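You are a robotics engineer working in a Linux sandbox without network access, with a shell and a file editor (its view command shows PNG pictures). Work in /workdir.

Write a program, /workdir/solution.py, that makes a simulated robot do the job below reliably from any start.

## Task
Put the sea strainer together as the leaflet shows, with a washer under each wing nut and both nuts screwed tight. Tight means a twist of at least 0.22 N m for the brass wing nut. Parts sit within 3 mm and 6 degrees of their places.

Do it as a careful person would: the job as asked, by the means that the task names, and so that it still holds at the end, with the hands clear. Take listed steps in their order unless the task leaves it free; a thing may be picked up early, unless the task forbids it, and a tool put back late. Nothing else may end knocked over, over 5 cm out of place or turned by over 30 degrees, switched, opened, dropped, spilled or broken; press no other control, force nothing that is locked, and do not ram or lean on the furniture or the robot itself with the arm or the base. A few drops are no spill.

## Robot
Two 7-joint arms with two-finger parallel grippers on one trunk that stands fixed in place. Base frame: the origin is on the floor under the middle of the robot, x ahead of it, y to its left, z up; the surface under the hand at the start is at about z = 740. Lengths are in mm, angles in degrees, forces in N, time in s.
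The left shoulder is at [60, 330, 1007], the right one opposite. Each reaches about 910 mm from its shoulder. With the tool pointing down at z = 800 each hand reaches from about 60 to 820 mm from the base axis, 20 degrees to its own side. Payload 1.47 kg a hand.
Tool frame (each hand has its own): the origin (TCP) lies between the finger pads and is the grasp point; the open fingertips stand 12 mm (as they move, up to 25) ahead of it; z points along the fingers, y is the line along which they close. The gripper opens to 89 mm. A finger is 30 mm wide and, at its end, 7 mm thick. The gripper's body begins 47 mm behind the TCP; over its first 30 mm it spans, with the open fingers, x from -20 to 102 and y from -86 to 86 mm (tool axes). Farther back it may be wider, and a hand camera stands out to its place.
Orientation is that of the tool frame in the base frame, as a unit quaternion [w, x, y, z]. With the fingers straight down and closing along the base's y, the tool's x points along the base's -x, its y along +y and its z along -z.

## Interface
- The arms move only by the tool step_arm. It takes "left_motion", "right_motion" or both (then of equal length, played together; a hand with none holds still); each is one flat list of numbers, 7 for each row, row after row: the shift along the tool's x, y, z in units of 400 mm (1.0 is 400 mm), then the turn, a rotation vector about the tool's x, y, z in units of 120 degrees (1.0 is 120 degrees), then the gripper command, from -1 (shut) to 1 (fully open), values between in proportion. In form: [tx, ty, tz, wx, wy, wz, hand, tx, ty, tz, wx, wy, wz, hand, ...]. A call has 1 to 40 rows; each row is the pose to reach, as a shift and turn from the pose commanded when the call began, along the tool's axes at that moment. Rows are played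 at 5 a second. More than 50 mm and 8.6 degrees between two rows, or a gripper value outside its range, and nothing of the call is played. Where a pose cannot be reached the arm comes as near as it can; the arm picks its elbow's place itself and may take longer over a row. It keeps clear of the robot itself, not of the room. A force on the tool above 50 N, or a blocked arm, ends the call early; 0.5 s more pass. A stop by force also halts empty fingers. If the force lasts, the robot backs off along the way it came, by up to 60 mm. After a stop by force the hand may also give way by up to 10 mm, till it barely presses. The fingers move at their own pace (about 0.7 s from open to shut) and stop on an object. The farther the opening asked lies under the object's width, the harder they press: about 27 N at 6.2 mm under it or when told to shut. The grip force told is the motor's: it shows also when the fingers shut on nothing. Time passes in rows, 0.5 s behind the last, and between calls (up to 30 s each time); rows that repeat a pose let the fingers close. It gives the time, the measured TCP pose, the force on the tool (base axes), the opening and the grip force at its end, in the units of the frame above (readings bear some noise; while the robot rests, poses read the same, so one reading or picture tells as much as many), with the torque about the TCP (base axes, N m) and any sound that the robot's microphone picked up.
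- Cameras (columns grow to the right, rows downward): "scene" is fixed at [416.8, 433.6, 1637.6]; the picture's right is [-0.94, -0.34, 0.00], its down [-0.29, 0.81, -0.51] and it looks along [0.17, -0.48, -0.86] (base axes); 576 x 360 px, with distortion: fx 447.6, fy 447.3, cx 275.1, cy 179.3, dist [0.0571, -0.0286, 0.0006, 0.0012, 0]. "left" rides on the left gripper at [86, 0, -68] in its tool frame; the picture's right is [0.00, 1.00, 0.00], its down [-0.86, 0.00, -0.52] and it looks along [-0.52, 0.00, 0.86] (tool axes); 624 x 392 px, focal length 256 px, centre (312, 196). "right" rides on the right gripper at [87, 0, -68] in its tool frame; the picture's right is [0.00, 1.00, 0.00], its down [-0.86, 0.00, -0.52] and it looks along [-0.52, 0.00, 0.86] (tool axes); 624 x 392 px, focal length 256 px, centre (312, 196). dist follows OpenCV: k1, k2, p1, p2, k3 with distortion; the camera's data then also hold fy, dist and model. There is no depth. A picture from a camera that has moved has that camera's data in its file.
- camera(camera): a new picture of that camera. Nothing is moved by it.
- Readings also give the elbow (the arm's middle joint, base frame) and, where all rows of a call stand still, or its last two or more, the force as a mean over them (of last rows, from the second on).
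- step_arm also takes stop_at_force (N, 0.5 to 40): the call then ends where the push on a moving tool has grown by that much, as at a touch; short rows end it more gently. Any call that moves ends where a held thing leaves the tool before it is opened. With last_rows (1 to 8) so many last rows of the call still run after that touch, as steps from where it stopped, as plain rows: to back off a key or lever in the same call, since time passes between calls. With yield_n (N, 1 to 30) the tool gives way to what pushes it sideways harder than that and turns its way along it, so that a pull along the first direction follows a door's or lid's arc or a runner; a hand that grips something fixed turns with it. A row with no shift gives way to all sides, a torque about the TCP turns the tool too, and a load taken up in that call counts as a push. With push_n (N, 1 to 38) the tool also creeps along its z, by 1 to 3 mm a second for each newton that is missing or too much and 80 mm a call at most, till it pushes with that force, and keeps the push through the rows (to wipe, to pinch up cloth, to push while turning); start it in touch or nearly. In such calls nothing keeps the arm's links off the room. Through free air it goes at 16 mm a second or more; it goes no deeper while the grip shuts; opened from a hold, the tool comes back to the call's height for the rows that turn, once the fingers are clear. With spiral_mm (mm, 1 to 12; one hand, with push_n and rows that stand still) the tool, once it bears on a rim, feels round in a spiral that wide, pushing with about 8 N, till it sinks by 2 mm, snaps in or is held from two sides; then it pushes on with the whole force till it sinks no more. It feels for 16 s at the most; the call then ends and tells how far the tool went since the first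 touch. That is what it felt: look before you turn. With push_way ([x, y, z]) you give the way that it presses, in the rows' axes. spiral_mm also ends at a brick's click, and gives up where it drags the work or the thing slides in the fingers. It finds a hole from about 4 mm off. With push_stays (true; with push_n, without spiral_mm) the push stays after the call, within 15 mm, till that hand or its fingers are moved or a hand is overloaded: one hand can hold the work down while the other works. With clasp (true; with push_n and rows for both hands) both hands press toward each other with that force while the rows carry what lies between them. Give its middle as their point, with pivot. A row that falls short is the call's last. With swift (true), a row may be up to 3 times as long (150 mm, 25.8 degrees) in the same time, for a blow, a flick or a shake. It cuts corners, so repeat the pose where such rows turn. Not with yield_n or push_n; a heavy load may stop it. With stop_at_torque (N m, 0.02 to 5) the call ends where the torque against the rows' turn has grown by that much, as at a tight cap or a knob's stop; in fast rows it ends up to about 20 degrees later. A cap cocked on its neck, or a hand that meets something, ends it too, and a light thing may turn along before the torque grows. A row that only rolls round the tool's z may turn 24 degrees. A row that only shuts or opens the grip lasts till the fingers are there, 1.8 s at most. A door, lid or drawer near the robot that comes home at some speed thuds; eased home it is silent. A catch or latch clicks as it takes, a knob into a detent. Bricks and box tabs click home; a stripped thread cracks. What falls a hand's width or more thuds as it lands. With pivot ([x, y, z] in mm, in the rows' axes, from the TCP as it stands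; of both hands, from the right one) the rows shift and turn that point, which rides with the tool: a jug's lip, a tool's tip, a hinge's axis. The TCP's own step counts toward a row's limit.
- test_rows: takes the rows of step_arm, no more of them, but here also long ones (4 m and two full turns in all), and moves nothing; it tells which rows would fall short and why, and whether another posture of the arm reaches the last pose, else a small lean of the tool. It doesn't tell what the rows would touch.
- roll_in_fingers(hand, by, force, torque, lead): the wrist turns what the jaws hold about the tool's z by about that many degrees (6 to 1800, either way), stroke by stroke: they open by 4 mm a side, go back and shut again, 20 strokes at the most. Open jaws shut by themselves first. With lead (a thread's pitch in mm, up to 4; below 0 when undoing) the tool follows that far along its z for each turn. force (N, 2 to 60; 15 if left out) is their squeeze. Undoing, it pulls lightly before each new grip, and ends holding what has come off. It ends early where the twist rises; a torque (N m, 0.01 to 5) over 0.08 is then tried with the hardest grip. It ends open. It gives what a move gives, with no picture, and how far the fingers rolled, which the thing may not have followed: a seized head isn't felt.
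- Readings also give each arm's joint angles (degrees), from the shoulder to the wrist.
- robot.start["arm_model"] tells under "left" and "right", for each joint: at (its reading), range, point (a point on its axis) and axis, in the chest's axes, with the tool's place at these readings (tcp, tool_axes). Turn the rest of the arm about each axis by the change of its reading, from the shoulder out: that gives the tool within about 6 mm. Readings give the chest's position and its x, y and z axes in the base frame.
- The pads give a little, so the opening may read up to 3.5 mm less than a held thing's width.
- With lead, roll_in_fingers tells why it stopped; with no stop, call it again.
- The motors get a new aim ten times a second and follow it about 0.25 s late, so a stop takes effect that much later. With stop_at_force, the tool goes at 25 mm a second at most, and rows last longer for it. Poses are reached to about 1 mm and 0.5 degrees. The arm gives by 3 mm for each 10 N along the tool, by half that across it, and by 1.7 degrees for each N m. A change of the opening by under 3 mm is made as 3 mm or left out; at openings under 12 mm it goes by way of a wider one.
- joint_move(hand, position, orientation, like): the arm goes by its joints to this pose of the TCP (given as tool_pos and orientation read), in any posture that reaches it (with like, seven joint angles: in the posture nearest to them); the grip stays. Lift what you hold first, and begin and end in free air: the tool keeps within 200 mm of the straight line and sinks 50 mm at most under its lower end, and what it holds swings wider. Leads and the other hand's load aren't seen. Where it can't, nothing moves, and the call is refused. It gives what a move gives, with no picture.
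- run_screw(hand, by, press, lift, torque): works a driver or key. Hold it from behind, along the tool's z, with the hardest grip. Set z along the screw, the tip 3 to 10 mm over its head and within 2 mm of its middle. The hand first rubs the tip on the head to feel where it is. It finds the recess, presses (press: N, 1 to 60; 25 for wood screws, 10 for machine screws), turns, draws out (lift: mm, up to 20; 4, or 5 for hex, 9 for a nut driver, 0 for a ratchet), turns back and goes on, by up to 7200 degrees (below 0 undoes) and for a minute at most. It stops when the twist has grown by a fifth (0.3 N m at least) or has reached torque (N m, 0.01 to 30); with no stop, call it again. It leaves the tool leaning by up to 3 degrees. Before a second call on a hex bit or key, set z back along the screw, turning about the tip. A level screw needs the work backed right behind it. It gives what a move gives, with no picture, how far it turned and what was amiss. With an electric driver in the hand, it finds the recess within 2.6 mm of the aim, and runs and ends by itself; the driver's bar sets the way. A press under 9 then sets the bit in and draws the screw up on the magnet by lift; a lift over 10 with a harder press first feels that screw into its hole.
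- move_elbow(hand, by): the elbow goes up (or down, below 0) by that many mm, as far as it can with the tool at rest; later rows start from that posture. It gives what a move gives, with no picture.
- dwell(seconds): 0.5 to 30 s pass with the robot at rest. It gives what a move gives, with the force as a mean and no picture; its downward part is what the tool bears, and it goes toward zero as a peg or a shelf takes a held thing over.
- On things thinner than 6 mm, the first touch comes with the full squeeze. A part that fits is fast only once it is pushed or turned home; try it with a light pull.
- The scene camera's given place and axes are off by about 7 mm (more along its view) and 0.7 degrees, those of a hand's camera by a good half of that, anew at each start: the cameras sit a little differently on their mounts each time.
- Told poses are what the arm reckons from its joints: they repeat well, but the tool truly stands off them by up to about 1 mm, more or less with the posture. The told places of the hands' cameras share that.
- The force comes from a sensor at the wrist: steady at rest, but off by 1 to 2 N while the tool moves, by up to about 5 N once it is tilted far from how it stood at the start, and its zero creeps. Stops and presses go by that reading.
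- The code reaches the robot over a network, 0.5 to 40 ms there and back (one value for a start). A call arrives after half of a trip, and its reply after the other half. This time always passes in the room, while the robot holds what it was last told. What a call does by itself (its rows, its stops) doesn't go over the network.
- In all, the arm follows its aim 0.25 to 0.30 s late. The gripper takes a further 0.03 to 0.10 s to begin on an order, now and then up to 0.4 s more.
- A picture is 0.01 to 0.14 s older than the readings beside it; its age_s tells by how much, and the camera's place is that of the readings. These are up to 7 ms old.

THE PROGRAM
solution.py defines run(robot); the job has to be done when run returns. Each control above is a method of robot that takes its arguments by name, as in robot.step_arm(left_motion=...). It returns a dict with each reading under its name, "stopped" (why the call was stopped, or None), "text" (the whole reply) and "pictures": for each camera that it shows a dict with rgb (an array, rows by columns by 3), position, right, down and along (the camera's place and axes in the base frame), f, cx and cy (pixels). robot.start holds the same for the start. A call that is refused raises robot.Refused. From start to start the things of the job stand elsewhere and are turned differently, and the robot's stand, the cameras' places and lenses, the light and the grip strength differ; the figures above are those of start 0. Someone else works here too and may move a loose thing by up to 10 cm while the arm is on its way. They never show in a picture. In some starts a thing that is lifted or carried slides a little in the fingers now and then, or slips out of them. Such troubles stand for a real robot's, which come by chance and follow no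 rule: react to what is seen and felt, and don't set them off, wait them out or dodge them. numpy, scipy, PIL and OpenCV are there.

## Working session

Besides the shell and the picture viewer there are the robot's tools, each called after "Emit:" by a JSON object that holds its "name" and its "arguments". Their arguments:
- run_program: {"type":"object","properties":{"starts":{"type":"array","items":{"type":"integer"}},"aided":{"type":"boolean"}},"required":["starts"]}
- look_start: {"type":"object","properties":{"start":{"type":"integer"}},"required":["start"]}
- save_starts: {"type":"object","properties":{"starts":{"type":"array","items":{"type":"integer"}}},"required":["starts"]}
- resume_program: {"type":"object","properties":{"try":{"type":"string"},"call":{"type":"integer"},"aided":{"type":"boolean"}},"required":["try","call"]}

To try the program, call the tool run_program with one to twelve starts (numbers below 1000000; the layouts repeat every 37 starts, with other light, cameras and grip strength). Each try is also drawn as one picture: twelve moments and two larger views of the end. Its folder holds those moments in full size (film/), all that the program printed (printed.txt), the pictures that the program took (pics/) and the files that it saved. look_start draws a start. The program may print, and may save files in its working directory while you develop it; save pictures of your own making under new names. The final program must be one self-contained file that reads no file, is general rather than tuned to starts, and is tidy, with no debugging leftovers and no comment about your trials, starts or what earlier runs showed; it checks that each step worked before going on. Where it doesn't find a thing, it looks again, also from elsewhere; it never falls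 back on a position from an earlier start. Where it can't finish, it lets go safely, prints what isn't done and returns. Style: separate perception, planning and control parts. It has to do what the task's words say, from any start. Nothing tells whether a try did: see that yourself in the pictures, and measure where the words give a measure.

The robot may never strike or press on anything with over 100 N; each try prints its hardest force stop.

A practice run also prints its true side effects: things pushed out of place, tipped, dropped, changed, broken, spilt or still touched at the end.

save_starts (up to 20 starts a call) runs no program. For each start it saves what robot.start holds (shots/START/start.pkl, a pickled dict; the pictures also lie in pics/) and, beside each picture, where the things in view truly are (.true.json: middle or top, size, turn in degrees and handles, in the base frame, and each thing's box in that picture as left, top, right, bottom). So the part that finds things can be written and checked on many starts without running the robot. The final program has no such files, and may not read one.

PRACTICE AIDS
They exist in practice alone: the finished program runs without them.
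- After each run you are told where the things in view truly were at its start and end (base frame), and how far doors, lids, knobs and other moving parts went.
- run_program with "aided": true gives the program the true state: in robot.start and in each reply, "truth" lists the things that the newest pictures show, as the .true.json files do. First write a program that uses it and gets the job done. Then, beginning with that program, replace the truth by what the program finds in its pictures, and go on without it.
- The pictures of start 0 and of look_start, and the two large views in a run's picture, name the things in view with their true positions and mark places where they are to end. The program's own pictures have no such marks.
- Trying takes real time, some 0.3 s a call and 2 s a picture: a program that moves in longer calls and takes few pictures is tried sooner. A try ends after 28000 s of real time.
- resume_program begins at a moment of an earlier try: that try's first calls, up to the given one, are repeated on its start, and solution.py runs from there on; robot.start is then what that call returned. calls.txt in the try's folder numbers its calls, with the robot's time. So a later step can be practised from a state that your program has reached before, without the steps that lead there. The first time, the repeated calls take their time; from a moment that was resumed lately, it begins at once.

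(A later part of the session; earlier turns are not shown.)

```bash
cd /workdir && diff -r src src_042 | head -120; cat build.py
```

```text
diff -r src/p0_base.py src_042/p0_base.py
196d195
<     "washer's face": Shape(ring(11.9, 4.7, 1.3, 1.6, STEEL, 18)),
diff -r src/p1_see.py src_042/p1_see.py
354c354
<     "washer": resting_poses("washer", [turn()], 1) + resting_poses("washer", [turn(y=90)], 180),
---
>     "washer": resting_poses("washer", [turn()], 1),
361c361
<                  "washer": (6, 6, 2, 1.5, 1.5, 10)}
---
>                  "washer": (6, 6, 2, 1.5, 1.5, 0.01)}
370c370
<     _, _, stats, _ = cv2.connectedComponentsWithStats(grow(mask, 1).view(np.uint8))
---
>     count, _, stats, _ = cv2.connectedComponentsWithStats(grow(mask, 1).view(np.uint8))
diff -r src/p2_world.py src_042/p2_world.py
239d238
<         model = "washer's face" if part.kind == "washer" else part.kind  # its rim hardly shows from so near
243c242
<             return fit([view], model, guess, spreads, others, 7.0, view.tool)
---
>             return fit([view], part.kind, guess, spreads, others, 7.0, view.tool)
import glob,sys
s=''.join(open(f).read() for f in sorted(glob.glob('/workdir/src/p*.py')))
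open('/workdir/dev/sol.py','w').write(s)
for f in sys.argv[1:]:
    if f!='final': s+='\n\n'+open(f).read()
if sys.argv[1:]: open('/workdir/solution.py','w').write(s)
```

```bash
cd /workdir && cat src/p5_job.py
```

```text
# ======================================================================================
# The job
# ======================================================================================

TIGHT_TWIST, SNUG_TWIST = 0.36, 0.14
STUDS = (1, -1)
FORK_GAP, FORK_CLEAR_GAP, FORK_PLAY = 13.0, 49.0, 17.0
ODD_WIDTHS = {"nut": (12, 43), "basket": (5, 27)}  # a nut or the basket's tab may turn while the fingers close


class Job:
    def __init__(self, robot):
        self.world = World()
        self.arms = {hand: Arm(robot, hand, self.world.cameras[hand]) for hand in HANDS}
        self.first_views = {hand: arm.view(robot.start["pictures"][hand]) for hand, arm in self.arms.items()}
        self.tight = set()

    # ---- getting about ----

    def travel(self, arm, goal, gap=None):
        """Takes a hand to a pose over all obstacles; returns False if it finds no way there."""
        for other in self.arms.values():
            if other is not arm:
                self.park(other)
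        if arm.twisted:
            self.park(arm)
        arrived = self._go(arm, goal, gap)
        if arrived:
            arm.raise_elbow()
        return arrived

    def _go(self, arm, goal, gap):
        load = arm.load and load_points(arm.load.part.kind, arm.load.grip)
        space = Space(self.world, arm.load and arm.load.part)
        legs = route(arm.hand, arm.aim, arm.roll, goal, space, arm.gap, load)
        aside = not legs and way_out(self.world, arm.hand, arm.aim, arm.gap, arm.load and arm.load.part, load)
        if aside:
            arm.follow(aside, 12.0)
            legs = route(arm.hand, arm.aim, arm.roll, goal, space, arm.gap, load)
        if legs and gap is not None and abs(gap - arm.gap_aim) > 1:
            risen = legs[0][0]
            legs = route(arm.hand, risen, arm.roll, goal, space, gap)
            legs = legs and [[risen]] + legs
            if not legs or not arm.reaches(legs):
                return False
            if norm(legs[1][0][:3, 3] - arm.aim[:3, 3]) > 2:
                arm.follow(legs[:2])
            arm.gap_aim, legs = gap, legs[2:]
        elif not legs or not arm.reaches(legs):
            return False
        arm.follow(legs, 30.0 if arm.load else 45.0)
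        return True

    def park(self, arm):
        """Takes a hand out of the other's way, to its own side, and puts its arm's posture right."""
        if arm.parked:
            return
        spot = (300.0, 430.0 * SIDE[arm.hand], TABLE_Z + Ground.TALLEST + 55)
        roll = np.clip(arm.roll, 60, 290)
        tools = [tool_pose(arm.hand, spot, turned, lean) for lean in (0, 30, 60) for turned in (roll, 130.0)]
        if not any(self._go(arm, tool, None if arm.load else FULLY_OPEN) for tool in tools):
            raise Setback(f"the {arm.hand} arm found no way aside")
        if arm.twisted or abs(arm.joints[2]) > 25 or lean_of(arm.aim) > 10:
            arm.untwist(tools[0])
        arm.parked = True

    def hand_cost(self, hand, tools):
        arm = self.arms[hand]
        return 6.0 * arm.parked + 0.03 * abs(roll_of(hand, tools) - arm.roll)

    # ---- looking ----

    def look(self, arm):
        view = arm.view()
        if arm.load:
            arm.load.part.pose = view.tool @ arm.load.grip
        self.world.update(view)
        return view

    def view_of(self, point, distance, hands=HANDS, roll=None, aside=0.0):
        """Brings a camera to look at a point; returns its arm, or None."""
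        space = Space(self.world)
        options = [(cost + 8 * self.arms[hand].parked, hand, tool) for hand in hands for cost, tool in
                   viewpoints(hand, point, distance, space, self.arms[hand].roll if roll is None else roll, aside)[:3]]
        for _, hand, tool in sorted(options, key=lambda option: option[0]):
            if self.travel(self.arms[hand], tool, FULLY_OPEN):
                return self.arms[hand]
        return None

    def survey(self):
        """Finds the body, learns from it how each camera sits, and takes stock of the bench."""
        world = self.world
        for view in self.first_views.values():
            world.spot_body(view)
        for point in self.search_points():
            if world.body_rating > 0.3:
                break
            arm = self.view_of(point, 330.0)
            if arm:
                world.spot_body(arm.view())
        if world.body is None:
            raise Unfinished("the strainer's body was not found")
        poses, views = [], []
        for hand in HANDS:
            own = []
            for roll, distance, aside in ((45, 240, 0), (125, 170, 70), (215, 200, -80), (295, 120, 0), (170, 260, 40)):
                if self.view_of(apply(world.body, (0, 0, 80)), distance, [hand], roll, aside):
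                    own.append(self.arms[hand].view())
                    world.spot_body(own[-1])
                if len(own) == 4:
                    break
            poses.append(calibrate(own, world.body, []) if own else None)
            views += own
        if any(place is None for place in poses):
            raise Unfinished("the cameras could not be calibrated on the body")
        step = inverse(poses[0]) @ poses[1]
        world.body = poses[0] @ shift(*step[:3, 3] / 2) @ turn(z=wrap(rotation_vector(step)[2], 180) / 2)
        views = list(self.first_views.values()) + views
        world.leaflet = find_leaflet(views)
        if world.leaflet is not None:
            world.ground.add_leaflet(world.leaflet)
        for view in views:
            world.update(view)

    def search_points(self):
        points = [np.array([x, y, TABLE_Z]) for x in (420.0, 620.0, 820.0) for y in (-440.0, -220.0, 0.0, 220.0, 440.0)]
        return sorted(points, key=lambda point: (point[1] > 0, norm(point - (620, 0, TABLE_Z))))

    def search_rounds(self, kind):
        """Looks to take in turn, as arguments of view_of, each lot with the point that it surrounds, if any."""
        def round_about(place):
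            if place is not None:
                point = np.array([*place[:2], TABLE_Z + 50 * world.by_body(place)])
                yield point, [(point, 160.0, HANDS, roll) for roll in (None, 60, 180, 300)]

        world, centre = self.world, self.world.body[:3, 3]
        world.hints.pop(kind, None)
        for part in world.missing(kind):
            yield from round_about(part.last_place)
        hand = seating_hand(world, "lid", None)
        for first in (45, 0):
            yield centre, [(centre + apply(turn(z=side), (45, 0, 30)), 130.0, [hand], roll_from(hand, centre, side))
                           for side in range(first, 360, 90)]
            yield None, [(point, 210.0, HANDS, 240 - 4 * first) for point in self.search_points()]
            yield from round_about(world.best_hint(kind))
            world.ruled_out.clear()

    def find(self, kind):
        """The loose parts of a kind whose places are known; searches the bench while there are none."""
        world, views = self.world, []
        for near, looks in self.search_rounds(kind):
            for look in looks:
                if world.loose(kind):
                    return world.loose(kind)
                arm = self.view_of(*look)
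                if arm:
                    view = self.look(arm)
                    views = [] if near is None else views[-7:] + [view]
            if len(views) > 1 and not world.loose(kind):
                world.find_askew(world.missing(kind)[0], views, near)
        if not world.loose(kind):
            raise Unfinished(f"no {kind} was found")
        return world.loose(kind)

    # ---- taking and putting down ----

    def approach(self, kind, stud):
        """Brings a hand over a part, looking and planning anew as it nears; returns the plan.

        Returns None if a part turns out to lie in its place already.
        """
        last, stage, stalls = None, 0, 0
        for part in self.world.loose(kind):
            if part.misses % 4 >= 2:
                (self.draw_out if part.misses % 2 else self.study)(part)
        for _ in range(12):
            for part in self.find(kind):
                arm = self.world.near_seat(part, stud) and not part.inspected and self.view_of(part.middle, 70.0)
                if arm:
                    return self.confirm(arm, part, stud)
            options = [plan for part in self.find(kind) for plan in plans(self.world, part, stud, self.hand_cost)[:4]]
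            options.sort(key=lambda plan: plan.cost - 25 * self._continues(plan, last))
            if stage == 2 and options and self._continues(options[0], last):
                return options[0]
            near = (options and last and options[0].hand == last.hand
                    and norm(options[0].part.middle - last.tool[:3, 3]) < 130)
            stage = min(stage, 1) if near else 0
            last = next((plan for plan in options if self.hover(plan, (105.0, 52.0)[stage])), None)
            if last:
                self.look(self.arms[last.hand])
                stage += 1
            elif stalls < 4:
                (self.draw_out if stalls % 2 else self.study)(self.find(kind)[-(stalls // 2)])
                stalls += 1
            else:
                self.world.distrust(self.find(kind)[0])
                break
        raise Setback(f"no hand got a good way to the {kind}")

    def hover(self, plan, height):
        """Holds the open hand that high over a part, turned as for its grip; returns whether it got there."""
        top = apply(plan.part.pose, SHAPES[plan.part.kind].points)[:, 2].max()
        over = shift(z=max(top + height - plan.entry[2, 3], 25.0)) @ plan.entry
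        over = shift(z=max(8 - Space(self.world).clearance(plan.hand, over, FULLY_OPEN), 0)) @ over
        if self.travel(self.arms[plan.hand], over, FULLY_OPEN):
            return True
        plan.part.failed_grips.append(plan.tool)
        return False

    @staticmethod
    def _continues(plan, last):
        if last is None or plan.hand != last.hand:
            return False
        step = inverse(last.tool) @ plan.tool
        return bool(norm(step[:3, 3]) < 9 and norm(rotation_vector(step)) < 12)

    def study(self, part):
        """Looks at a part and what surrounds it from three sides, and fits it anew."""
        point, views = part.middle, []
        for roll in (60, 180, 300):
            arm = self.view_of(point, 140.0, roll=roll)
            if arm:
                views.append(self.look(arm))
        if len(views) > 1:
            self.world.find_askew(part, views, point)

    def wipe(self, arm, tool, way, force, pace):
        """Sets the shut fingertips down at a pose and draws them along a way; returns whether they got there."""
        if not self.travel(arm, shift(z=14) @ tool, 0.0):
            return False
        arm.lower(shift(z=-6) @ tool, pace=2.0, last=8.0)
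        if arm.tool[2, 3] - tool[2, 3] < 5:
            arm.press(arm.steps([[shift(*way) @ arm.aim]], pace), force)
        arm.move(shift(z=30) @ arm.aim, 10.0)
        return True

    def draw_out(self, part):
        """Draws a washer or a nut that lies on the bench top away from what hems it in."""
        if part.pose is None or part.middle[2] > TABLE_Z + {"washer": 7, "nut": 20}.get(part.kind, -np.inf):
            return
        for hand, tool, way in drags(self.world, part)[:4]:
            if self.wipe(self.arms[hand], tool, way, 4.0, 2.0):
                part.put(shift(*way) @ part.pose)
                part.failed_grips = []
                return

    def reach_in(self, plan):
        """Brings the fingers down on both sides of a part."""
        arm, part, pinch = self.arms[plan.hand], plan.part, plan.pinch
        top = apply(part.pose, SHAPES[part.kind].points)[:, 2].max()
        tips = apply(plan.tool, hand_points(round(pinch.opening))[0])[:, 2].min()
        arm.gap_aim = pinch.opening
        arm.follow([[shift(z=arm.aim[2, 3] - plan.entry[2, 3]) @ plan.entry],
                    [shift(z=max(top + 5 - tips, 6)) @ plan.entry]], 12.0)
        if norm(plan.entry[:3, 3] - plan.tool[:3, 3]) > 1 and any(
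                arm.lower(shift(z=2.5) @ tool, pace=4.0) for tool in (plan.entry, plan.tool)):
            arm.move(shift(z=6) @ plan.entry, 8.0)
            raise Setback(f"a finger met something beside the {part.kind}")
        to_touch = tips < TABLE_Z + 1.5 or pinch.press > 0
        arm.lower(shift(z=-2.5 * to_touch) @ plan.tool, last=6.0 if to_touch else 2.0)
        if arm.tool[2, 3] - plan.tool[2, 3] > pinch.slack + 0.3 * min(len(part.failed_grips) - 1, 3):
            raise Setback(f"a finger met something over the {part.kind}")

    @staticmethod
    def close_on(arm, pinch):
        if pinch.press:
            for arm.gap_aim in (pinch.opening, 0.0):
                arm.press([arm.aim] * 6, pinch.press)
        else:
            arm.set_gap(0.0)

    def take(self, plan):
        """Grips a part, lifts it a little and finds how it sits in the fingers."""
        arm, part, pinch = self.arms[plan.hand], plan.part, plan.pinch
        part.failed_grips.append(plan.tool)
        part.misses += 1
        self.reach_in(plan)
        self.close_on(arm, pinch)
        width, off = arm.gap, inverse(arm.tool) @ plan.tool
        least, most = ODD_WIDTHS.get(part.kind, (0, 0))
        if abs(width - pinch.width) < min(4.5, 0.6 * pinch.width) or least < width < most:
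            part.state, part.misses = HELD, 0
            arm.load = Load(part, shift(off[0, 3], 0, off[2, 3]) @ inverse(plan.tool) @ part.pose, width)
        else:
            arm.set_gap(pinch.opening)
        if norm(plan.entry[:3, 3] - plan.tool[:3, 3]) > 1:
            arm.follow([[shift(z=3) @ plan.tool], [shift(z=3) @ plan.entry]], 6.0)
        if not arm.load:
            part.views = []
            if part.score < FOUND_SCORE:
                part.forget()
            raise Setback(f"the fingers did not close on the {part.kind}")
        self.lift(arm, plan.seats)

    def lift(self, arm, to_seat):
        """Raises a gripped part clear of its surroundings; puts it back if it sticks, or sags too much to be seated."""
        part, grip, width = arm.load
        freeing = [move @ arm.aim for move in unhooking(self.world, part)]
        room = Space(self.world, part).clearance(arm.hand, freeing[-1], width, apply(grip, SHAPES[part.kind].points))
        stuck = arm.play(arm.steps([[tool] for tool in freeing] + [[shift(z=16 + max(-room, 0)) @ freeing[-1]]], 5.0),
                         stop_at_force=12.0)
        if not stuck:
            self.check_load(arm)
        sags = part.kind == "seal" and tilt(inverse(grip) @ arm.load.grip) > 5
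        if stuck or (sags and to_seat and len(part.failed_grips) < 4):
            failed, arm.load = part.failed_grips, arm.load._replace(grip=grip)
            arm.lower(nearest_on(freeing[:1] + freeing, arm.aim))
            self.let_go(arm)
            part.failed_grips = failed
            raise Setback(f"the {part.kind} did not come up well")

    def check_load(self, arm):
        """Makes sure that the hand still holds its part and measures how; returns the view."""
        part = arm.load.part
        if not arm.holds():
            raise Setback(f"the {part.kind} slipped out of the fingers")
        view = arm.view()
        found = self.world.in_hand(part, view, arm.load.grip)
        if found.score > 0.35:
            arm.load = arm.load._replace(grip=inverse(view.tool) @ found.pose)
        part.put(view.tool @ arm.load.grip)
        return view

    def let_go(self, arm, by=14.0):
        """Opens the fingers; the part is then taken to be where it was held."""
        part, grip, width = arm.load
        arm.load, part.state, part.failed_grips, part.inspected = None, LOOSE, [], False
        part.put(arm.tool @ grip)
        arm.set_gap(min(max(width, arm.gap) + by, FULLY_OPEN))

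    def set_down(self, arm, stud):
        """Stands the held part on a free spot, as upright as the hand can."""
        part, grip, _ = arm.load
        for tool in itertools.islice(set_down_tools(self.world, part, stud, grip, arm.gap, arm.hand), 0, 40, 2):
            if self.travel(arm, shift(z=45) @ tool):
                break
        else:
            raise Setback(f"no free spot was in reach for the {part.kind}")
        if not arm.lower(shift(z=14) @ tool, pace=4.5, last=1.0):
            arm.lower(shift(z=-8) @ tool, force=3.0, pace=1.6, last=1.0)
        self.let_go(arm, 16.0)
        if tilt(part.pose) < 40:
            part.put(shift(*part.pose[:2, 3], TABLE_Z) @ turn(*swing(part.pose[:3, 2], UP)) @ pose(part.pose[:3, :3]))
        arm.follow([[shift(z=3) @ arm.aim @ shift(z=-24)], [shift(z=35) @ arm.aim @ shift(z=-24)]], 12.0)

    def recover(self, setback):
        print(f"Trying again: {setback}.")
        self.free_hands()

    def free_hands(self):
        """Puts down what a hand still holds, and forgets the place of a part that fell."""
        for arm in self.arms.values():
            if arm.load and arm.holds():
                try:
                    self.set_down(arm, None)
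                except Setback:
                    pass
            if arm.load and not arm.holds():
                part, grip, width = arm.load
                arm.load = None
                part.put(arm.tool @ grip)
                part.forget()
                arm.set_gap(min(width + 16, FULLY_OPEN))
            if arm.load:
                raise Unfinished(f"the {arm.load.part.kind} could not be put down")

    # ---- putting a part in its place ----

    def line_up(self, arm, stud):
        """Holds the part over its seat; returns the tool pose that seats it, or None if the hand cannot."""
        world, part = self.world, arm.load.part
        rise = shift(z=HOVER_HEIGHT - SEAT_HEIGHT[part.kind] - RELEASE_HEIGHT.get(part.kind, 0.0))
        goal, offset = None, np.eye(4)
        for _ in range(5):
            def nearness(tools):
                return (0.03 if goal is None else 0.5) * abs(roll_of(arm.hand, tools) - arm.roll)

            space = Space(world, part)
            tool, _ = best_seat_tool(world, space, part.kind, stud, arm.load.grip, arm.gap + 10, arm.hand, nearness)
            if tool is None:
                return None
            tool = offset @ tool
            if goal is None:
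                if not self.travel(arm, rise @ tool):
                    return None
            else:
                step = inverse(rise @ goal) @ rise @ tool
                if norm(step[:3, 3]) < 2.5 and norm(rotation_vector(step)) < 2.5:
                    return tool
                arm.follow([[shift(z=4) @ rise @ tool], [rise @ tool]], 12.0)
            goal = tool
            offset = world.body_in(self.check_load(arm)) @ inverse(world.body)
        return goal

    def insert(self, arm, tool):
        """Lowers the held part to its seat, feeling for the way in if it catches; returns whether it got there."""
        kind = arm.load.part.kind
        entry = shift(z={"basket": 22.0, "seal": 7.0, "lid": 12.0}.get(kind, STUD_TOP + 2.5 - SEAT_HEIGHT[kind]
                                                                   - RELEASE_HEIGHT.get(kind, 0.0))) @ tool
        end = shift(z=0.0 if kind == "washer" else -3.0) @ tool
        allowed = {"yoke": 4.0, "washer": 5.0, "nut": 6.0}.get(kind, 3.0)
        arm.move(shift(z=arm.aim[2, 3] - tool[2, 3]) @ tool, 10.0)
        if not arm.lower(entry, pace=4.5, last=1.0):
            arm.lower(end, pace=1.5, last=1.0)
        if arm.tool[2, 3] - tool[2, 3] > allowed and kind != "seal":
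            arm.press([arm.aim] * 5, 5.0, spiral_mm=3.0)
            if kind == "basket":
                arm.move(pose(tool[:3, :3], (*tool[:2, 3], arm.tool[2, 3])), 2.0)
        return arm.tool[2, 3] - tool[2, 3] < allowed

    def seat(self, arm, stud):
        """Puts the held part in its place; returns False if this grip does not allow it."""
        part = arm.load.part
        for _ in range(3):
            tool = self.line_up(arm, stud)
            if tool is None:
                return False
            if self.insert(arm, tool):
                break
            arm.move(shift(z=TABLE_Z + HOVER_HEIGHT + 4 - (arm.tool @ arm.load.grip)[2, 3]) @ arm.aim, 8.0)
            self.check_load(arm)
        else:
            raise Setback(f"the {part.kind} did not go into its place")
        if part.kind == "nut":
            arm.press(starting_turn(arm.hand, arm.aim, arm.aim @ arm.load.grip, min(200.0, arm.spare_turn)), 4.0)
        self.let_go(arm, 10.0 if part.kind == "seal" else 14.0)
        arm.move(shift(z=30) @ arm.aim, 15.0)
        arm.set_gap(FULLY_OPEN if part.kind != "seal" else arm.gap_aim)
        self.confirm(arm, part, stud)
        return True

    def inspect(self, arm, part):
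        """Looks at a part on the body, in doubt from two sides; returns its pose in its seat's frame, or None."""
        offsets = []
        for further in (False, True):
            if further and not self.view_of(part.pose[:3, 3], 70.0, [arm.hand], 80.0 if arm.roll > 170 else 260.0):
                break
            found, offset = self.world.on_seat(part, arm.view(), part.pose)
            if found.score > 0.4:
                offsets.append(offset)
                if part.kind != "seal" and sits(part.kind, offset):
                    return offset
        return mean_pose(offsets) if offsets else None

    def nudge_seal(self, arm, offset):
        """Wipes a seal off the lip with the fingertips, toward its place."""
        seat = self.world.seat("seal")
        way = -seat[:3, :2] @ unit(offset[:2, 3])
        for tool in nudge_tools(arm.hand, seat @ offset, way):
            if self.wipe(arm, tool, way * (norm(offset[:2, 3]) + 2), 3.0, 0.7):
                arm.set_gap(FULLY_OPEN)
                return

    def confirm(self, arm, part, stud):
        """Makes sure that a part that lies on the body sits in its place."""
        kind, seat = part.kind, self.world.seat(part.kind, stud)
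        height = part.pose[2, 3] - seat[2, 3] if kind == "nut" else 0.0
        part.put(seat @ shift(z=height) @ turn(z=bearing((inverse(seat) @ part.pose)[:3, 0])))
        part.stud, part.inspected = stud, True
        offset = self.inspect(arm, part)
        for _ in range(2):
            if kind == "seal" and offset is not None and rides(offset):
                self.nudge_seal(arm, offset)
                offset = self.inspect(arm, part)
        if offset is not None and sits(kind, offset):
            part.state = SEATED
            part.put(seat @ offset if kind == "nut" else part.pose)
            return
        part.stud = None
        if offset is None:
            part.forget()
        else:
            part.put(seat @ offset, 0.7)
        raise Setback(f"the {kind} does not sit in its place")

    def install(self, kind, stud=None):
        """Gets one part from wherever it lies into its place."""
        for _ in range(20):
            try:
                plan = self.approach(kind, stud)
                if plan:
                    arm = self.arms[plan.hand]
                    self.take(plan)
                    if not (plan.seats and self.seat(arm, stud)):
                        self.set_down(arm, stud)
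            except Setback as setback:
                self.recover(setback)
            if self.world.seated(kind, stud):
                return
        raise Unfinished(f"the {kind} could not be put in its place")

    # ---- screwing the nuts down ----

    def measure_nut(self, arm, nut):
        """Finds a nut's height and the bearing of its wings; returns its height over its seat."""
        seat = self.world.seat("nut", nut.stud)
        view = arm.view()
        found, offset = self.world.on_seat(nut, view, nut.pose)
        if found.score < 0.5:
            found, offset = max((self.world.on_seat(nut, view, nut.pose @ turn(z=yaw)) for yaw in range(0, 180, 30)),
                                key=lambda result: result[0].score)
        if found.score > 0.35:
            nut.put(seat @ shift(z=offset[2, 3]) @ turn(z=bearing(offset[:3, 0])))
        return nut.pose[2, 3] - seat[2, 3]

    def straddle(self, nut):
        """Brings the open fingers down on both sides of a nut's wings; returns the arm."""
        arm = self.arms[seating_hand(self.world, "nut", nut.stud)]
        for height in (14.0, 0.0):
            wanted = stroke_rolls(arm.hand)[0] - 45 * SIDE[arm.hand]
            wings = SIDE[arm.hand] * (bearing(nut.pose[:3, 0]) - bearing(nut.pose[:3, 3] - SHOULDER[arm.hand]))
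            tool = fork_tool(arm.hand, nut.pose, wanted + wrap(wings - wanted, 180))
            if tool is None or not self.travel(arm, shift(z=14.0) @ tool, FORK_CLEAR_GAP):
                raise Setback("a wing nut is out of reach")
            if height:
                self.measure_nut(arm, nut)
            elif arm.lower(tool, force=6.0):
                raise Setback("a finger met something over a wing nut")
        return arm

    def stroke(self, arm, nut, turning):
        """Half closes the fingers on a nut's wings, turns it by the given move, and opens them again."""
        arm.set_gap(FORK_GAP)
        start, roll = arm.aim, arm.roll
        result = turning()
        turned = max(abs(arm.roll - roll) - FORK_PLAY, 0.0)
        sunk = shift(z=-turned / 360 * THREAD_PITCH)
        nut.put(sunk @ nut.pose @ turn(z=-turned))
        arm.move(sunk @ start @ turn(z=turned))
        arm.set_gap(FORK_CLEAR_GAP)
        return result

    def screw(self, stud, down_to, most=30):
        """Screws a nut down by half turns till it is that near its seat or snug; returns whether it is snug."""
        nut = self.world.seated("nut", stud)
        arm = self.straddle(nut)
        heights = [self.measure_nut(arm, nut)]
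        while heights[-1] > down_to and len(heights) <= most:
            if len(heights) > 5 and heights[-6] - heights[-1] < 1.2:
                raise Setback("a wing nut does not go down its stud")
            if arm.spare_turn < 110:
                arm.play(arm.spin_rows(-180, 22.0))
            angle, pace = min(arm.spare_turn - 10, 180.0 + FORK_PLAY), 20.0 if heights[-1] > 0.3 else 6.0
            resisted = self.stroke(arm, nut, lambda: arm.play(
                arm.spin_rows(angle, pace, angle / 360 * THREAD_PITCH), stop_at_torque=SNUG_TWIST))
            heights.append(self.measure_nut(arm, nut))
            if resisted and heights[-1] < 2.0:
                return True
            arm.move(shift(z=fork_tool(arm.hand, nut.pose, 170.0)[2, 3] - arm.aim[2, 3]) @ arm.aim)
        return False

    def tighten(self, stud):
        """Turns a snug nut on till it stands a twist well over the one that counts as tight."""
        nut = self.world.seated("nut", stud)
        arm = self.straddle(nut)
        self.tight.discard(stud)
        if not self.stroke(arm, nut, lambda: arm.wind_up(TIGHT_TWIST)):
            raise Setback("a wing nut is not tight yet")
        if abs(self.measure_nut(arm, nut)) > 3.5:
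            raise Setback("a wing nut binds before it is down")
        self.tight.add(stud)

    def persist(self, step, *arguments):
        for _ in range(5):
            try:
                return step(*arguments)
            except Setback as setback:
                self.recover(setback)
        raise Unfinished("a wing nut could not be screwed down")

    def fasten(self):
        """Runs both nuts down, so that the yoke stays level, and then tightens them in turn."""
        for stud in STUDS:
            self.install("nut", stud)
            self.persist(self.screw, stud, 0.3)
        for _ in range(12):
            higher = max(STUDS, key=lambda stud: self.world.seated("nut", stud).pose[2, 3])
            if self.persist(self.screw, higher, -5.0, 1):
                break
        for stud in (-higher, higher) * 2:
            self.persist(self.tighten, stud)

    # ---- the whole ----

    def assemble(self):
        self.survey()
        for kind in ("basket", "seal", "lid", "yoke"):
            self.install(kind)
        for stud in STUDS:
            self.install("washer", stud)
        self.fasten()

    def withdraw(self):
        self.free_hands()
        for arm in self.arms.values():
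            self.park(arm)

    def left_undone(self):
        undone = [f"the {part.kind} is not in its place" for part in self.world.parts if part.state != SEATED]
        return undone + ["a wing nut is not tight"] * (2 - len(self.tight))


def run(robot):
    job = Job(robot)
    for step in (job.assemble, job.withdraw):
        try:
            step()
        except Exception as trouble:  # whatever went wrong, the hands are still to let go and withdraw
            print(f"Stopped: {trouble}.")
    undone = job.left_undone()
    print("Not done: " + "; ".join(undone) + "." if undone else "The strainer is put together and both nuts are tight.")
```

```bash
cd /workdir && cat src/p4_ctl.py src/p2_world.py
```

```text
# ======================================================================================
# Control: one arm
# ======================================================================================

class Setback(Exception):
    """A step did not go as planned; it may be tried again."""


class Unfinished(Exception):
    """The job cannot be taken any further."""


Load = namedtuple("Load", "part grip width")


def nearest_on(path, tool):
    """The pose on a path of straight pieces that lies nearest to a tool's place."""
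    options = []
    for start, end in zip(path, path[1:]):
        way = end[:3, 3] - start[:3, 3]
        share = np.clip(np.dot(tool[:3, 3] - start[:3, 3], way) / (np.dot(way, way) + 1e-9), 0, 1)
        options.append(shift(*way * share) @ start @ turn(*rotation_vector(inverse(start) @ end) * share))
    return min(options, key=lambda option: norm(option[:3, 3] - tool[:3, 3]))


class Arm:
    """Plays moves on one arm and keeps its last readings, its commanded pose and what it holds."""

    def __init__(self, robot, hand, camera):
        self.robot, self.hand, self.camera = robot, hand, camera
        self.readings = robot.start
        self.aim, self.gap_aim = self.tool, FULLY_OPEN
        self.load = None
        self.parked = False

    def _reading(self, name):
        return np.array(self.readings[f"{self.hand}_{name}"], float)

    @property
    def tool(self):
        w, x, y, z = self._reading("orientation")
        return pose(Rotation.from_quat([x, y, z, w]).as_matrix(), self._reading("tool_pos"))

    @property
    def gap(self):
        return float(self._reading("finger_gap"))

    @property
    def squeeze(self):
        return float(self._reading("grip_force"))

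    @property
    def force(self):
        return self._reading("force")

    @property
    def twist(self):
        """The torque that works against a clockwise turn about the upright."""
        return float(self._reading("torque")[2])

    @property
    def joints(self):
        return self._reading("joint angles")

    @property
    def roll(self):
        """The commanded roll, on the same winding as the wrist's last joint."""
        wound = self.joints[6] + 180.0
        return wound + wrap(roll_of(self.hand, self.aim) - wound)

    @property
    def spare_turn(self):
        """How far the wrist can still turn clockwise."""
        return ROLL_RANGE[1] - self.roll if self.hand == "right" else self.roll - ROLL_RANGE[0]

    @property
    def twisted(self):
        """Whether the arm has drifted far from the posture that plans count on: elbow up, wrist bent down."""
        return bool((abs(self.joints[[0, 2, 4]]) > (130, 80, 110)).any() or self.joints[5] < -15)

    def raise_elbow(self):
        for _ in range(3):
            before = self.joints
            if before[1] < 15 or not 35 < abs(before[2]) < 120:
                break
            self.readings = self.robot.move_elbow(hand=self.hand, by=150)
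            self.aim = self.tool
            if abs(self.joints[2] - before[2]) < 3:
                break

    def untwist(self, tool):
        """Goes by the joints to a pose high beside the trunk, in the plain posture."""
        x, y, z, w = map(float, Rotation.from_matrix(tool[:3, :3]).as_quat())
        plain = [-22.0, -45.0, 0.0, 135.0, 0.0, 90.0, float(roll_of(self.hand, tool)) - 180.0]
        try:
            self.readings = self.robot.joint_move(hand=self.hand, position=tool[:3, 3].tolist(),
                                                  orientation=[w, x, y, z], like=plain)
        except self.robot.Refused:
            return
        self.aim = self.tool

    def view(self, picture=None):
        picture = picture or self.robot.camera(camera=self.hand)["pictures"][self.hand]
        return View(picture, self.camera, self.tool, self.gap)

    def _rows(self, tools):
        rows, turned = [], np.zeros(3)
        for tool in tools:
            step = inverse(self.aim) @ tool
            vector = rotation_vector(step)
            way = unit(vector if norm(vector) > 1e-6 else turned)
            turned = min((vector + laps * 360 * way for laps in (0, 1, -1)), key=lambda option: norm(option - turned))
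            rows += [*(step[:3, 3] / 400), *(turned / 120), np.clip(self.gap_aim / 44.5 - 1, -1, 1)]
        return {f"{self.hand}_motion": [float(value) for value in rows]}

    def steps(self, legs, pace):
        """Cuts legs, each a list of poses, into rows of even length."""
        rows, last = [], self.aim
        for leg in legs:
            knots = [last] + list(leg)
            moves = [(b[:3, 3] - a[:3, 3], rotation_vector(inverse(a) @ b)) for a, b in zip(knots, knots[1:])]
            ends = np.cumsum([max(norm(way) / pace, norm(vector) / 8.0, 1e-9) for way, vector in moves])
            if ends[-1] > 1e-3:
                count = int(np.ceil(ends[-1]))
                for mark in np.interp(np.linspace(0, ends[-1], count + 1)[1:], np.r_[0, ends], np.arange(len(knots))):
                    i = min(int(mark), len(moves) - 1)
                    rows.append(shift(*moves[i][0] * (mark - i)) @ knots[i] @ turn(*moves[i][1] * (mark - i)))
            last = knots[-1]
        return rows or [last]

    def play(self, tools, **options):
        """Plays rows; returns whether a touch or a twist that was asked to end them did so."""
        self.parked = False
        resumed = 0
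        while tools:
            turns_far = len(tools) > 20 and norm(rotation_vector(inverse(self.aim) @ tools[20])) >= 80
            chunk = tools[:20 if turns_far else 40]
            try:
                self.readings = self.robot.step_arm(**self._rows(chunk), **options)
            except self.robot.Refused as refusal:
                raise Setback(f"a move was refused: {refusal}") from refusal
            stop = self.readings["stopped"]
            if stop and "row's line" in stop:
                self.aim = nearest_on([self.aim] + chunk, self.tool)
            else:
                self.aim = self.tool if stop or norm(self.tool[:3, 3] - chunk[-1][:3, 3]) > 8 else chunk[-1]
            if stop and "left the tool" in stop:
                if self.load and not self.holds():
                    raise Setback(f"the {self.load.part.kind} slipped out of the fingers")
                resumed += 1
                if resumed > 6:
                    raise Setback("the hand keeps stopping")
                steps = inverse(self.aim) @ np.array(chunk)
                reached = np.argmin([norm(step[:3, 3]) + norm(rotation_vector(step)) for step in steps])
                tools = self.steps([[tools[reached]]], 25.0) + tools[reached + 1:]
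            elif stop and ("asked" in stop or "spiral_mm" in options and "limit" not in stop):
                return True
            elif stop:
                raise Setback(f"the {self.hand} arm was stopped: {stop}")
            else:
                tools = tools[len(chunk):]
        return False

    def holds(self):
        return self.gap > 0.5 * self.load.width and self.squeeze > 0.3

    def reaches(self, legs):
        rows = self.steps(legs, 150.0)
        rows = rows[::-max(len(rows) // 12, 1)][::-1]
        return "fall short" not in self.robot.test_rows(**self._rows(rows))["text"]

    def follow(self, legs, pace=45.0):
        goal = legs[-1][-1]
        self.play(self.steps(legs, pace))
        miss, self.aim = inverse(goal) @ self.tool, self.tool
        if norm(miss[:3, 3]) > 8 or norm(rotation_vector(miss)) > 5:
            raise Setback(f"the {self.hand} arm fell short of its pose")

    def move(self, goal, pace=25.0):
        self.follow([[goal]], pace)

    def lower(self, goal, force=4.0, pace=2.5, last=4.0):
        """Goes straight to a pose, the last millimetres very slowly; returns whether it touched on the way."""
        way = goal[:3, 3] - self.aim[:3, 3]
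        rows = self.steps([[shift(*-unit(way) * min(last, norm(way))) @ goal]], pace)
        count = int(np.ceil(min(last, norm(way)) / 0.9))
        rows += [shift(*(rows[-1][:3, 3] - goal[:3, 3]) * share) @ goal for share in np.linspace(1, 0, count + 1)[1:]]
        return self.play(rows, stop_at_force=force)

    def set_gap(self, gap):
        self.gap_aim = gap
        self.play([self.aim] * 2)

    def press(self, tools, force, **options):
        """Plays rows while pressing straight down."""
        way = [float(value) for value in -self.aim[2, :3]]
        self.play(tools, push_n=force, push_way=way, **options)
        self.aim = shift(z=-0.3 * force) @ self.tool

    def spin_rows(self, angle, pace, sink=0.0):
        count = int(np.ceil(abs(angle) / pace))
        return [self.aim @ shift(z=sink * share) @ turn(z=angle * share) for share in np.linspace(0, 1, count + 1)[1:]]

    def wind_up(self, tight):
        """Turns clockwise, at last in small steps, till the half-closed fingers hold a twist at rest."""
        rest, place = self.twist, self.tool[:3, 3]
        self.play(self.spin_rows(self.spare_turn - 30, 2.5), stop_at_torque=0.8 * tight)
        while self.twist - rest < tight or self.gap < self.gap_aim - 3:
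            if self.spare_turn < 5 or norm(self.tool[:3, 3] - place) > 3.0:
                return False
            self.play(self.spin_rows(4.0, 2.0))
        return True


# ======================================================================================
# Perception: what is known of the bench
# ======================================================================================

LOOSE, HELD, SEATED = "loose", "held", "seated"
GRID_CORNER, GRID_SHAPE, GRID_CELL = np.array([170.0, -750.0]), (200, 300), 5.0
FOUND_SCORE, KEPT_SCORE = 0.58, 0.45


class Ground:
    """An upper bound on the height of unknown things, cut down along each ray that runs free."""

    LEVELS = (0, 12, 25, 45, 70, 100, 135, 170, 205, 240)
    LOW, TALLEST = 30.0, 275.0

    def __init__(self):
        self.cells = GRID_CORNER + GRID_CELL * (np.dstack(np.indices(GRID_SHAPE)) + 0.5)
        self.height = np.full(GRID_SHAPE, self.TALLEST, np.float32)
        self.viewed = np.zeros(GRID_SHAPE, bool)
        self.leaflet = np.zeros(GRID_SHAPE, bool)
        self.bare_looks = np.zeros(GRID_SHAPE)
        self.marked_looks = np.zeros(GRID_SHAPE)

    @property
    def smooth(self):
        """Where the top is bare and shows no edge of a rest or the like."""
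        return (self.bare_looks > 0) & (self.marked_looks <= 0.2 * self.bare_looks)

    def add_leaflet(self, foot):
        """Sets the heights where the leaflet leans; no later view changes them."""
        behind, aside = np.moveaxis((self.cells - foot[:2, 3]) @ foot[:2, :2], -1, 0)
        slope = np.radians(LEAFLET_SLOPE)
        depth = LEAFLET_LENGTH * np.cos(slope)
        self.leaflet = (behind > -3) & (behind < depth + 12) & (abs(aside) < LEAFLET_WIDTH / 2 + 6)
        self.height[self.leaflet] = np.clip(behind * np.tan(slope) + 10, self.LOW + 1, self.TALLEST)[self.leaflet]
        self.viewed |= self.leaflet

    def carve(self, view, models):
        known = np.zeros(view.fingers.shape, np.uint8)
        for kind, place in models:
            fill_hull(known, view.project(apply(place, SHAPES[kind].points)), 1)
        known = grow(known > 0, 4)
        table = self._large_patches(view.table | known, 4000)
        tall = self._hulls(self._large_patches(view.pale & ~known & ~view.fingers, 1200))
        bench = np.zeros(table.shape, np.uint8)
        if table.any():
            fill_hull(bench, cv2.findNonZero((table & ~view.fingers).view(np.uint8))[:, 0], 1)
        free = ~grow(~(table | ((bench == 0) & ~grow(tall, 6))) | view.fingers, 1)
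        for level in self.LEVELS:
            unsure = (self.height > level) & ~self.leaflet
            pixels = view.project(np.c_[self.cells[unsure], np.full(unsure.sum(), TABLE_Z + level)])
            self.height[unsure] = np.where(look_up(free, pixels, False), level, self.height[unsure])
        points = np.dstack([self.cells, np.full(GRID_SHAPE, TABLE_Z)])
        pixels = view.project(points)
        self.viewed |= look_up(~view.fingers, pixels, False)
        bare = look_up(view.table & table & ~grow(known | view.fingers, 5), pixels, False)
        bare &= norm(points - view.place[:3, 3]) < 2 * view.focal
        self.bare_looks += bare
        self.marked_looks += bare & look_up(self._marks(view), pixels, False)

    @staticmethod
    def _large_patches(mask, area):
        mask = grow(~grow(~mask, 1), 1)
        _, labels, stats, _ = cv2.connectedComponentsWithStats(mask.view(np.uint8))
        return mask & (stats[:, cv2.CC_STAT_AREA] > area)[labels]

    @staticmethod
    def _hulls(mask):
        filled = np.zeros(mask.shape, np.uint8)
        for contour in cv2.findContours(grow(mask, 2).view(np.uint8), cv2.RETR_EXTERNAL, cv2.CHAIN_APPROX_SIMPLE)[0]:
            fill_hull(filled, contour[:, 0], 1)
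        return filled > 0

    @staticmethod
    def _marks(view):
        shade = np.log(view.rgb.mean(2) + 8)
        detail = abs(cv2.GaussianBlur(shade, (0, 0), 1.0) - cv2.GaussianBlur(shade, (0, 0), 2.5))
        return grow(detail > max(0.012, 7 * np.median(detail)), 2)


class Part:
    """A loose part of the strainer; its pose is None while its place is not known."""

    def __init__(self, kind):
        self.kind, self.state = kind, LOOSE
        self.pose, self.score, self.views = None, 0.0, []
        self.last_place = None
        self.failed_grips, self.misses = [], 0
        self.stud, self.inspected = None, False

    @property
    def middle(self):
        return apply(self.pose, SHAPES[self.kind].middle)

    def put(self, place, score=1.0, views=()):
        self.pose, self.score, self.views = place, score, list(views)
        self.last_place = self.middle

    def forget(self):
        self.state, self.pose, self.views, self.inspected = LOOSE, None, [], False


class World:
    """The body, the parts and the ground, kept up to date with every view."""

    def __init__(self):
        self.cameras = {hand: Camera() for hand in HANDS}
        self.ground = Ground()
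        self.body, self.body_rating, self.leaflet = None, 0.0, None
        self.parts = [Part(kind) for kind in ("yoke", "lid", "basket", "seal", "nut", "nut", "washer", "washer")]
        self.ruled_out, self.hints = [], {}

    def models(self, skip=None):
        known = [(part.kind, part.pose) for part in self.parts if part.pose is not None and part is not skip]
        return known if self.body is None else [("body", self.body)] + known

    def seat(self, kind, stud=None, body=None):
        """Where a part belongs; stud is +1 or -1 for the parts that go on a stud."""
        return (self.body if body is None else body) @ shift(0, (stud or 0) * STUD_Y, SEAT_HEIGHT[kind])

    def loose(self, kind):
        return [part for part in self.parts if part.kind == kind and part.state == LOOSE and part.pose is not None]

    def missing(self, kind):
        return [part for part in self.parts if part.kind == kind and part.pose is None]

    def seated(self, kind, stud=None):
        return next((part for part in self.parts if (part.kind, part.state, part.stud) == (kind, SEATED, stud)), None)

    def near_seat(self, part, stud):
        """Whether a part lies so near its place that it may have fallen into it."""
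        offset = inverse(self.seat(part.kind, stud)) @ part.pose
        return norm(offset[:2, 3]) < 8 and -8 < offset[2, 3] < 14 and tilt(offset) < 15

    def by_body(self, point, within=105.0):
        return norm(point[:2] - self.body[:2, 3]) < within

    def distrust(self, part):
        """Gives up what was taken for a part, so that the search for it goes on elsewhere."""
        self.ruled_out.append((part.kind, part.middle, np.inf))
        part.forget()

    def best_hint(self, kind):
        """The place where something most like a part was seen most often since the last asking, or None."""
        hints = self.hints.pop(kind, [])
        return max((place for _, place in hints), default=None,
                   key=lambda place: sum(score ** 2 for score, other in hints if norm(other - place) < 30))

    def spot_body(self, view):
        """Takes the body's pose from this view if it shows it better than any before."""
        for found in search(view, "body", []):
            if found.score * found.seen > max(self.body_rating, 0.12) and found.ground > 0.4:
                self.body, self.body_rating = found.pose, found.score * found.seen
        self.ground.carve(view, self.models())

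    def body_in(self, view):
        """The body's pose as this view shows it, which takes out the small errors of the arm's posture."""
        found = fit([view], "body", self.body, (0.8, 0.8, 0.3, 0.01, 0.01, 0.3), self.models()[1:], 4.0)
        return found.pose if found.score > 0.35 else self.body

    def update(self, view):
        for part in self.parts:
            if part.state == LOOSE and part.pose is not None:
                self._follow(part, view)
        for kind in dict.fromkeys(part.kind for part in self.parts):
            self._discover(kind, view)
        self.ground.carve(view, self.models())

    @staticmethod
    def _unsunk(kind, place, view):
        """Draws a pose that lies partly under the bench top back along the camera's ray."""
        ray = view.place[:3, 3] - place[:3, 3]
        sunk = max(TABLE_Z - apply(place, SHAPES[kind].points)[:, 2].min(), 0)
        return shift(*ray * min(sunk, 3.0) / ray[2]) @ place

    def _follow(self, part, view):
        """Refines a known part's pose, or gives the part up for lost where the view shows it is not there."""
        kind, others, middle = part.kind, self.models(part), part.middle
        here = match(view, kind, part.pose, others, 3.0)
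        scale = view.scale(middle)
        if here is None or here.seen < 0.45 or scale < 0.45:
            return
        best_scale = max((earlier.scale(middle) for earlier in part.views), default=0.0)
        if scale < 0.6 * best_scale:
            if here.fill < 0.08 and here.seen > 0.8 and scale > 0.7:
                part.forget()
            return
        level = max(apply(part.pose, SHAPES[kind].points)[:, 2].min(), TABLE_Z)
        guesses = [part.pose] + best_resting_poses(view, kind, accounted_for(view, others, self.leaflet), middle, level)
        reach = np.clip(4 * scale, 3, 8)
        fits = sorted((fit([view], kind, guess, LOOSE_SPREADS[kind], others, reach) for guess in guesses),
                      key=merit, reverse=True)
        if fits[0].score < KEPT_SCORE:
            if here.seen > 0.65 or here.fill < 0.15:
                self.ruled_out.append((kind, middle, scale))
                part.forget()
            return
        views = sorted(part.views, key=lambda earlier: -earlier.scale(middle))[:2] + [view]
        if len(views) > 1:
            joint = max((fit(views, kind, found.pose, LOOSE_SPREADS[kind], others, 3.0) for found in fits[:3]),
                        key=merit)
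            if fit([view], kind, joint.pose, (0.3,) * 6, others, 2.0).score > fits[0].score - 0.08:
                part.put(self._unsunk(kind, joint.pose, view), joint.score, views)
                return
        part.put(self._unsunk(kind, fits[0].pose, view), fits[0].score, [view])

    def _discover(self, kind, view):
        """Searches the view for parts of a kind that are missing or were only poorly seen."""
        def open_parts():
            return sorted((part for part in self.parts if part.kind == kind and part.state == LOOSE
                           and (part.pose is None or part.score < 0.7)), key=lambda part: part.pose is not None)

        def plausible(point):
            return not any(ruled == kind and norm(point[:2] - place[:2]) < 25 and view.scale(point) < 0.7 * scale
                           for ruled, place, scale in self.ruled_out)

        if not open_parts():
            return
        for found in search(view, kind, self.models(), self.leaflet, plausible):
            if found.score > FOUND_SCORE and found.seen > 0.55 and found.ground > 0.5 and open_parts():
                part = open_parts()[0]
                if part.pose is None or found.score > part.score + 0.15:
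                    part.put(found.pose, found.score, [view])
            elif found.score > 0.3 and found.seen > 0.7 and found.ground > 0.4:
                self.hints.setdefault(kind, []).append((found.score, apply(found.pose, SHAPES[kind].middle)))

    def find_askew(self, part, views, near):
        """Searches views from several sides for a part that may not lie flat on the bench."""
        hunch = self.seat(part.kind) if part.pose is None else part.pose
        found = locate(views, part.kind, self.models(part), near, hunch)
        if found.score > FOUND_SCORE + 0.14 * (part.kind == "washer") and found.seen > 0.35:
            part.put(found.pose, found.score, views[-4:])

    def in_hand(self, part, view, grip):
        """Fits a held part, which is expected at the pose grip in the tool's frame."""
        others, pads = self.models(part), shift(z=20.0)
        model = "washer's face" if part.kind == "washer" else part.kind  # its rim hardly shows from so near

        def attempt(change, spreads=(3.0, 0.5, 1.0, 1.0, 5.0, 3.0)):
            guess = view.tool @ pads @ change @ inverse(pads) @ grip
            return fit([view], model, guess, spreads, others, 7.0, view.tool)

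        best = attempt(np.eye(4))
        if part.kind == "basket":
            steady = attempt(np.eye(4), (0.5, 0.3, 1.0, 0.3, 0.5, 1.0))
            best = steady if steady.score > best.score - 0.05 else best
        if best.score < 0.7:
            changes = [shift(x=x, z=z) for x, z in ((6, 0), (-6, 0), (0, 4), (12, 0), (-12, 0))]
            changes += [turn(y=angle) for angle in (12, -12, 28, -28)]
            rolls = {"nut": (25, -25, 70, -70, 110, -110), "seal": (6, -6, 12, -12)}.get(part.kind, ())
            changes += [turn(x=angle) for angle in rolls]
            other = max(map(attempt, changes), key=lambda found: found.score)
            best = other if other.score > best.score + 0.08 else best
        return best

    def on_seat(self, part, view, guess):
        """Fits a part that was let go on the body; returns the fit and its pose in its seat's frame."""
        body = self.body_in(view)
        spreads = (2.0, 2.0, 2.0, 0.5, 0.5, 5.0) if part.kind == "basket" else (2.0, 2.0, 2.0, 2.0, 2.0, 5.0)
        if part.stud:
            spreads = (0.4, 0.4, 3.0, 2.0, 2.0, 15.0)
        found = fit([view], part.kind, body @ inverse(self.body) @ guess, spreads, self.models(part), 6.0)
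        return found, inverse(self.seat(part.kind, part.stud, body)) @ found.pose


def sits(kind, offset):
    """Whether a part at this pose in its seat's frame is in its place."""
    aside, high, lean = {"nut": (2.0, 13.0, 12.0), "washer": (2.0, 6.0, 15.0)}.get(kind, (2.8, 2.5, 5.0))
    turned = abs(wrap(bearing(offset[:3, 0]), 180)) if kind == "basket" else 0.0
    return norm(offset[:2, 3]) < aside and -5 < offset[2, 3] < high and tilt(offset) < lean and turned < 5


def rides(offset):
    """Whether a seal at this pose in its seat's frame may lie on the lip instead of round it."""
    return 1.3 < norm(offset[:2, 3]) < 9 and norm(offset[:2, 3]) + offset[2, 3] > 2.3
```

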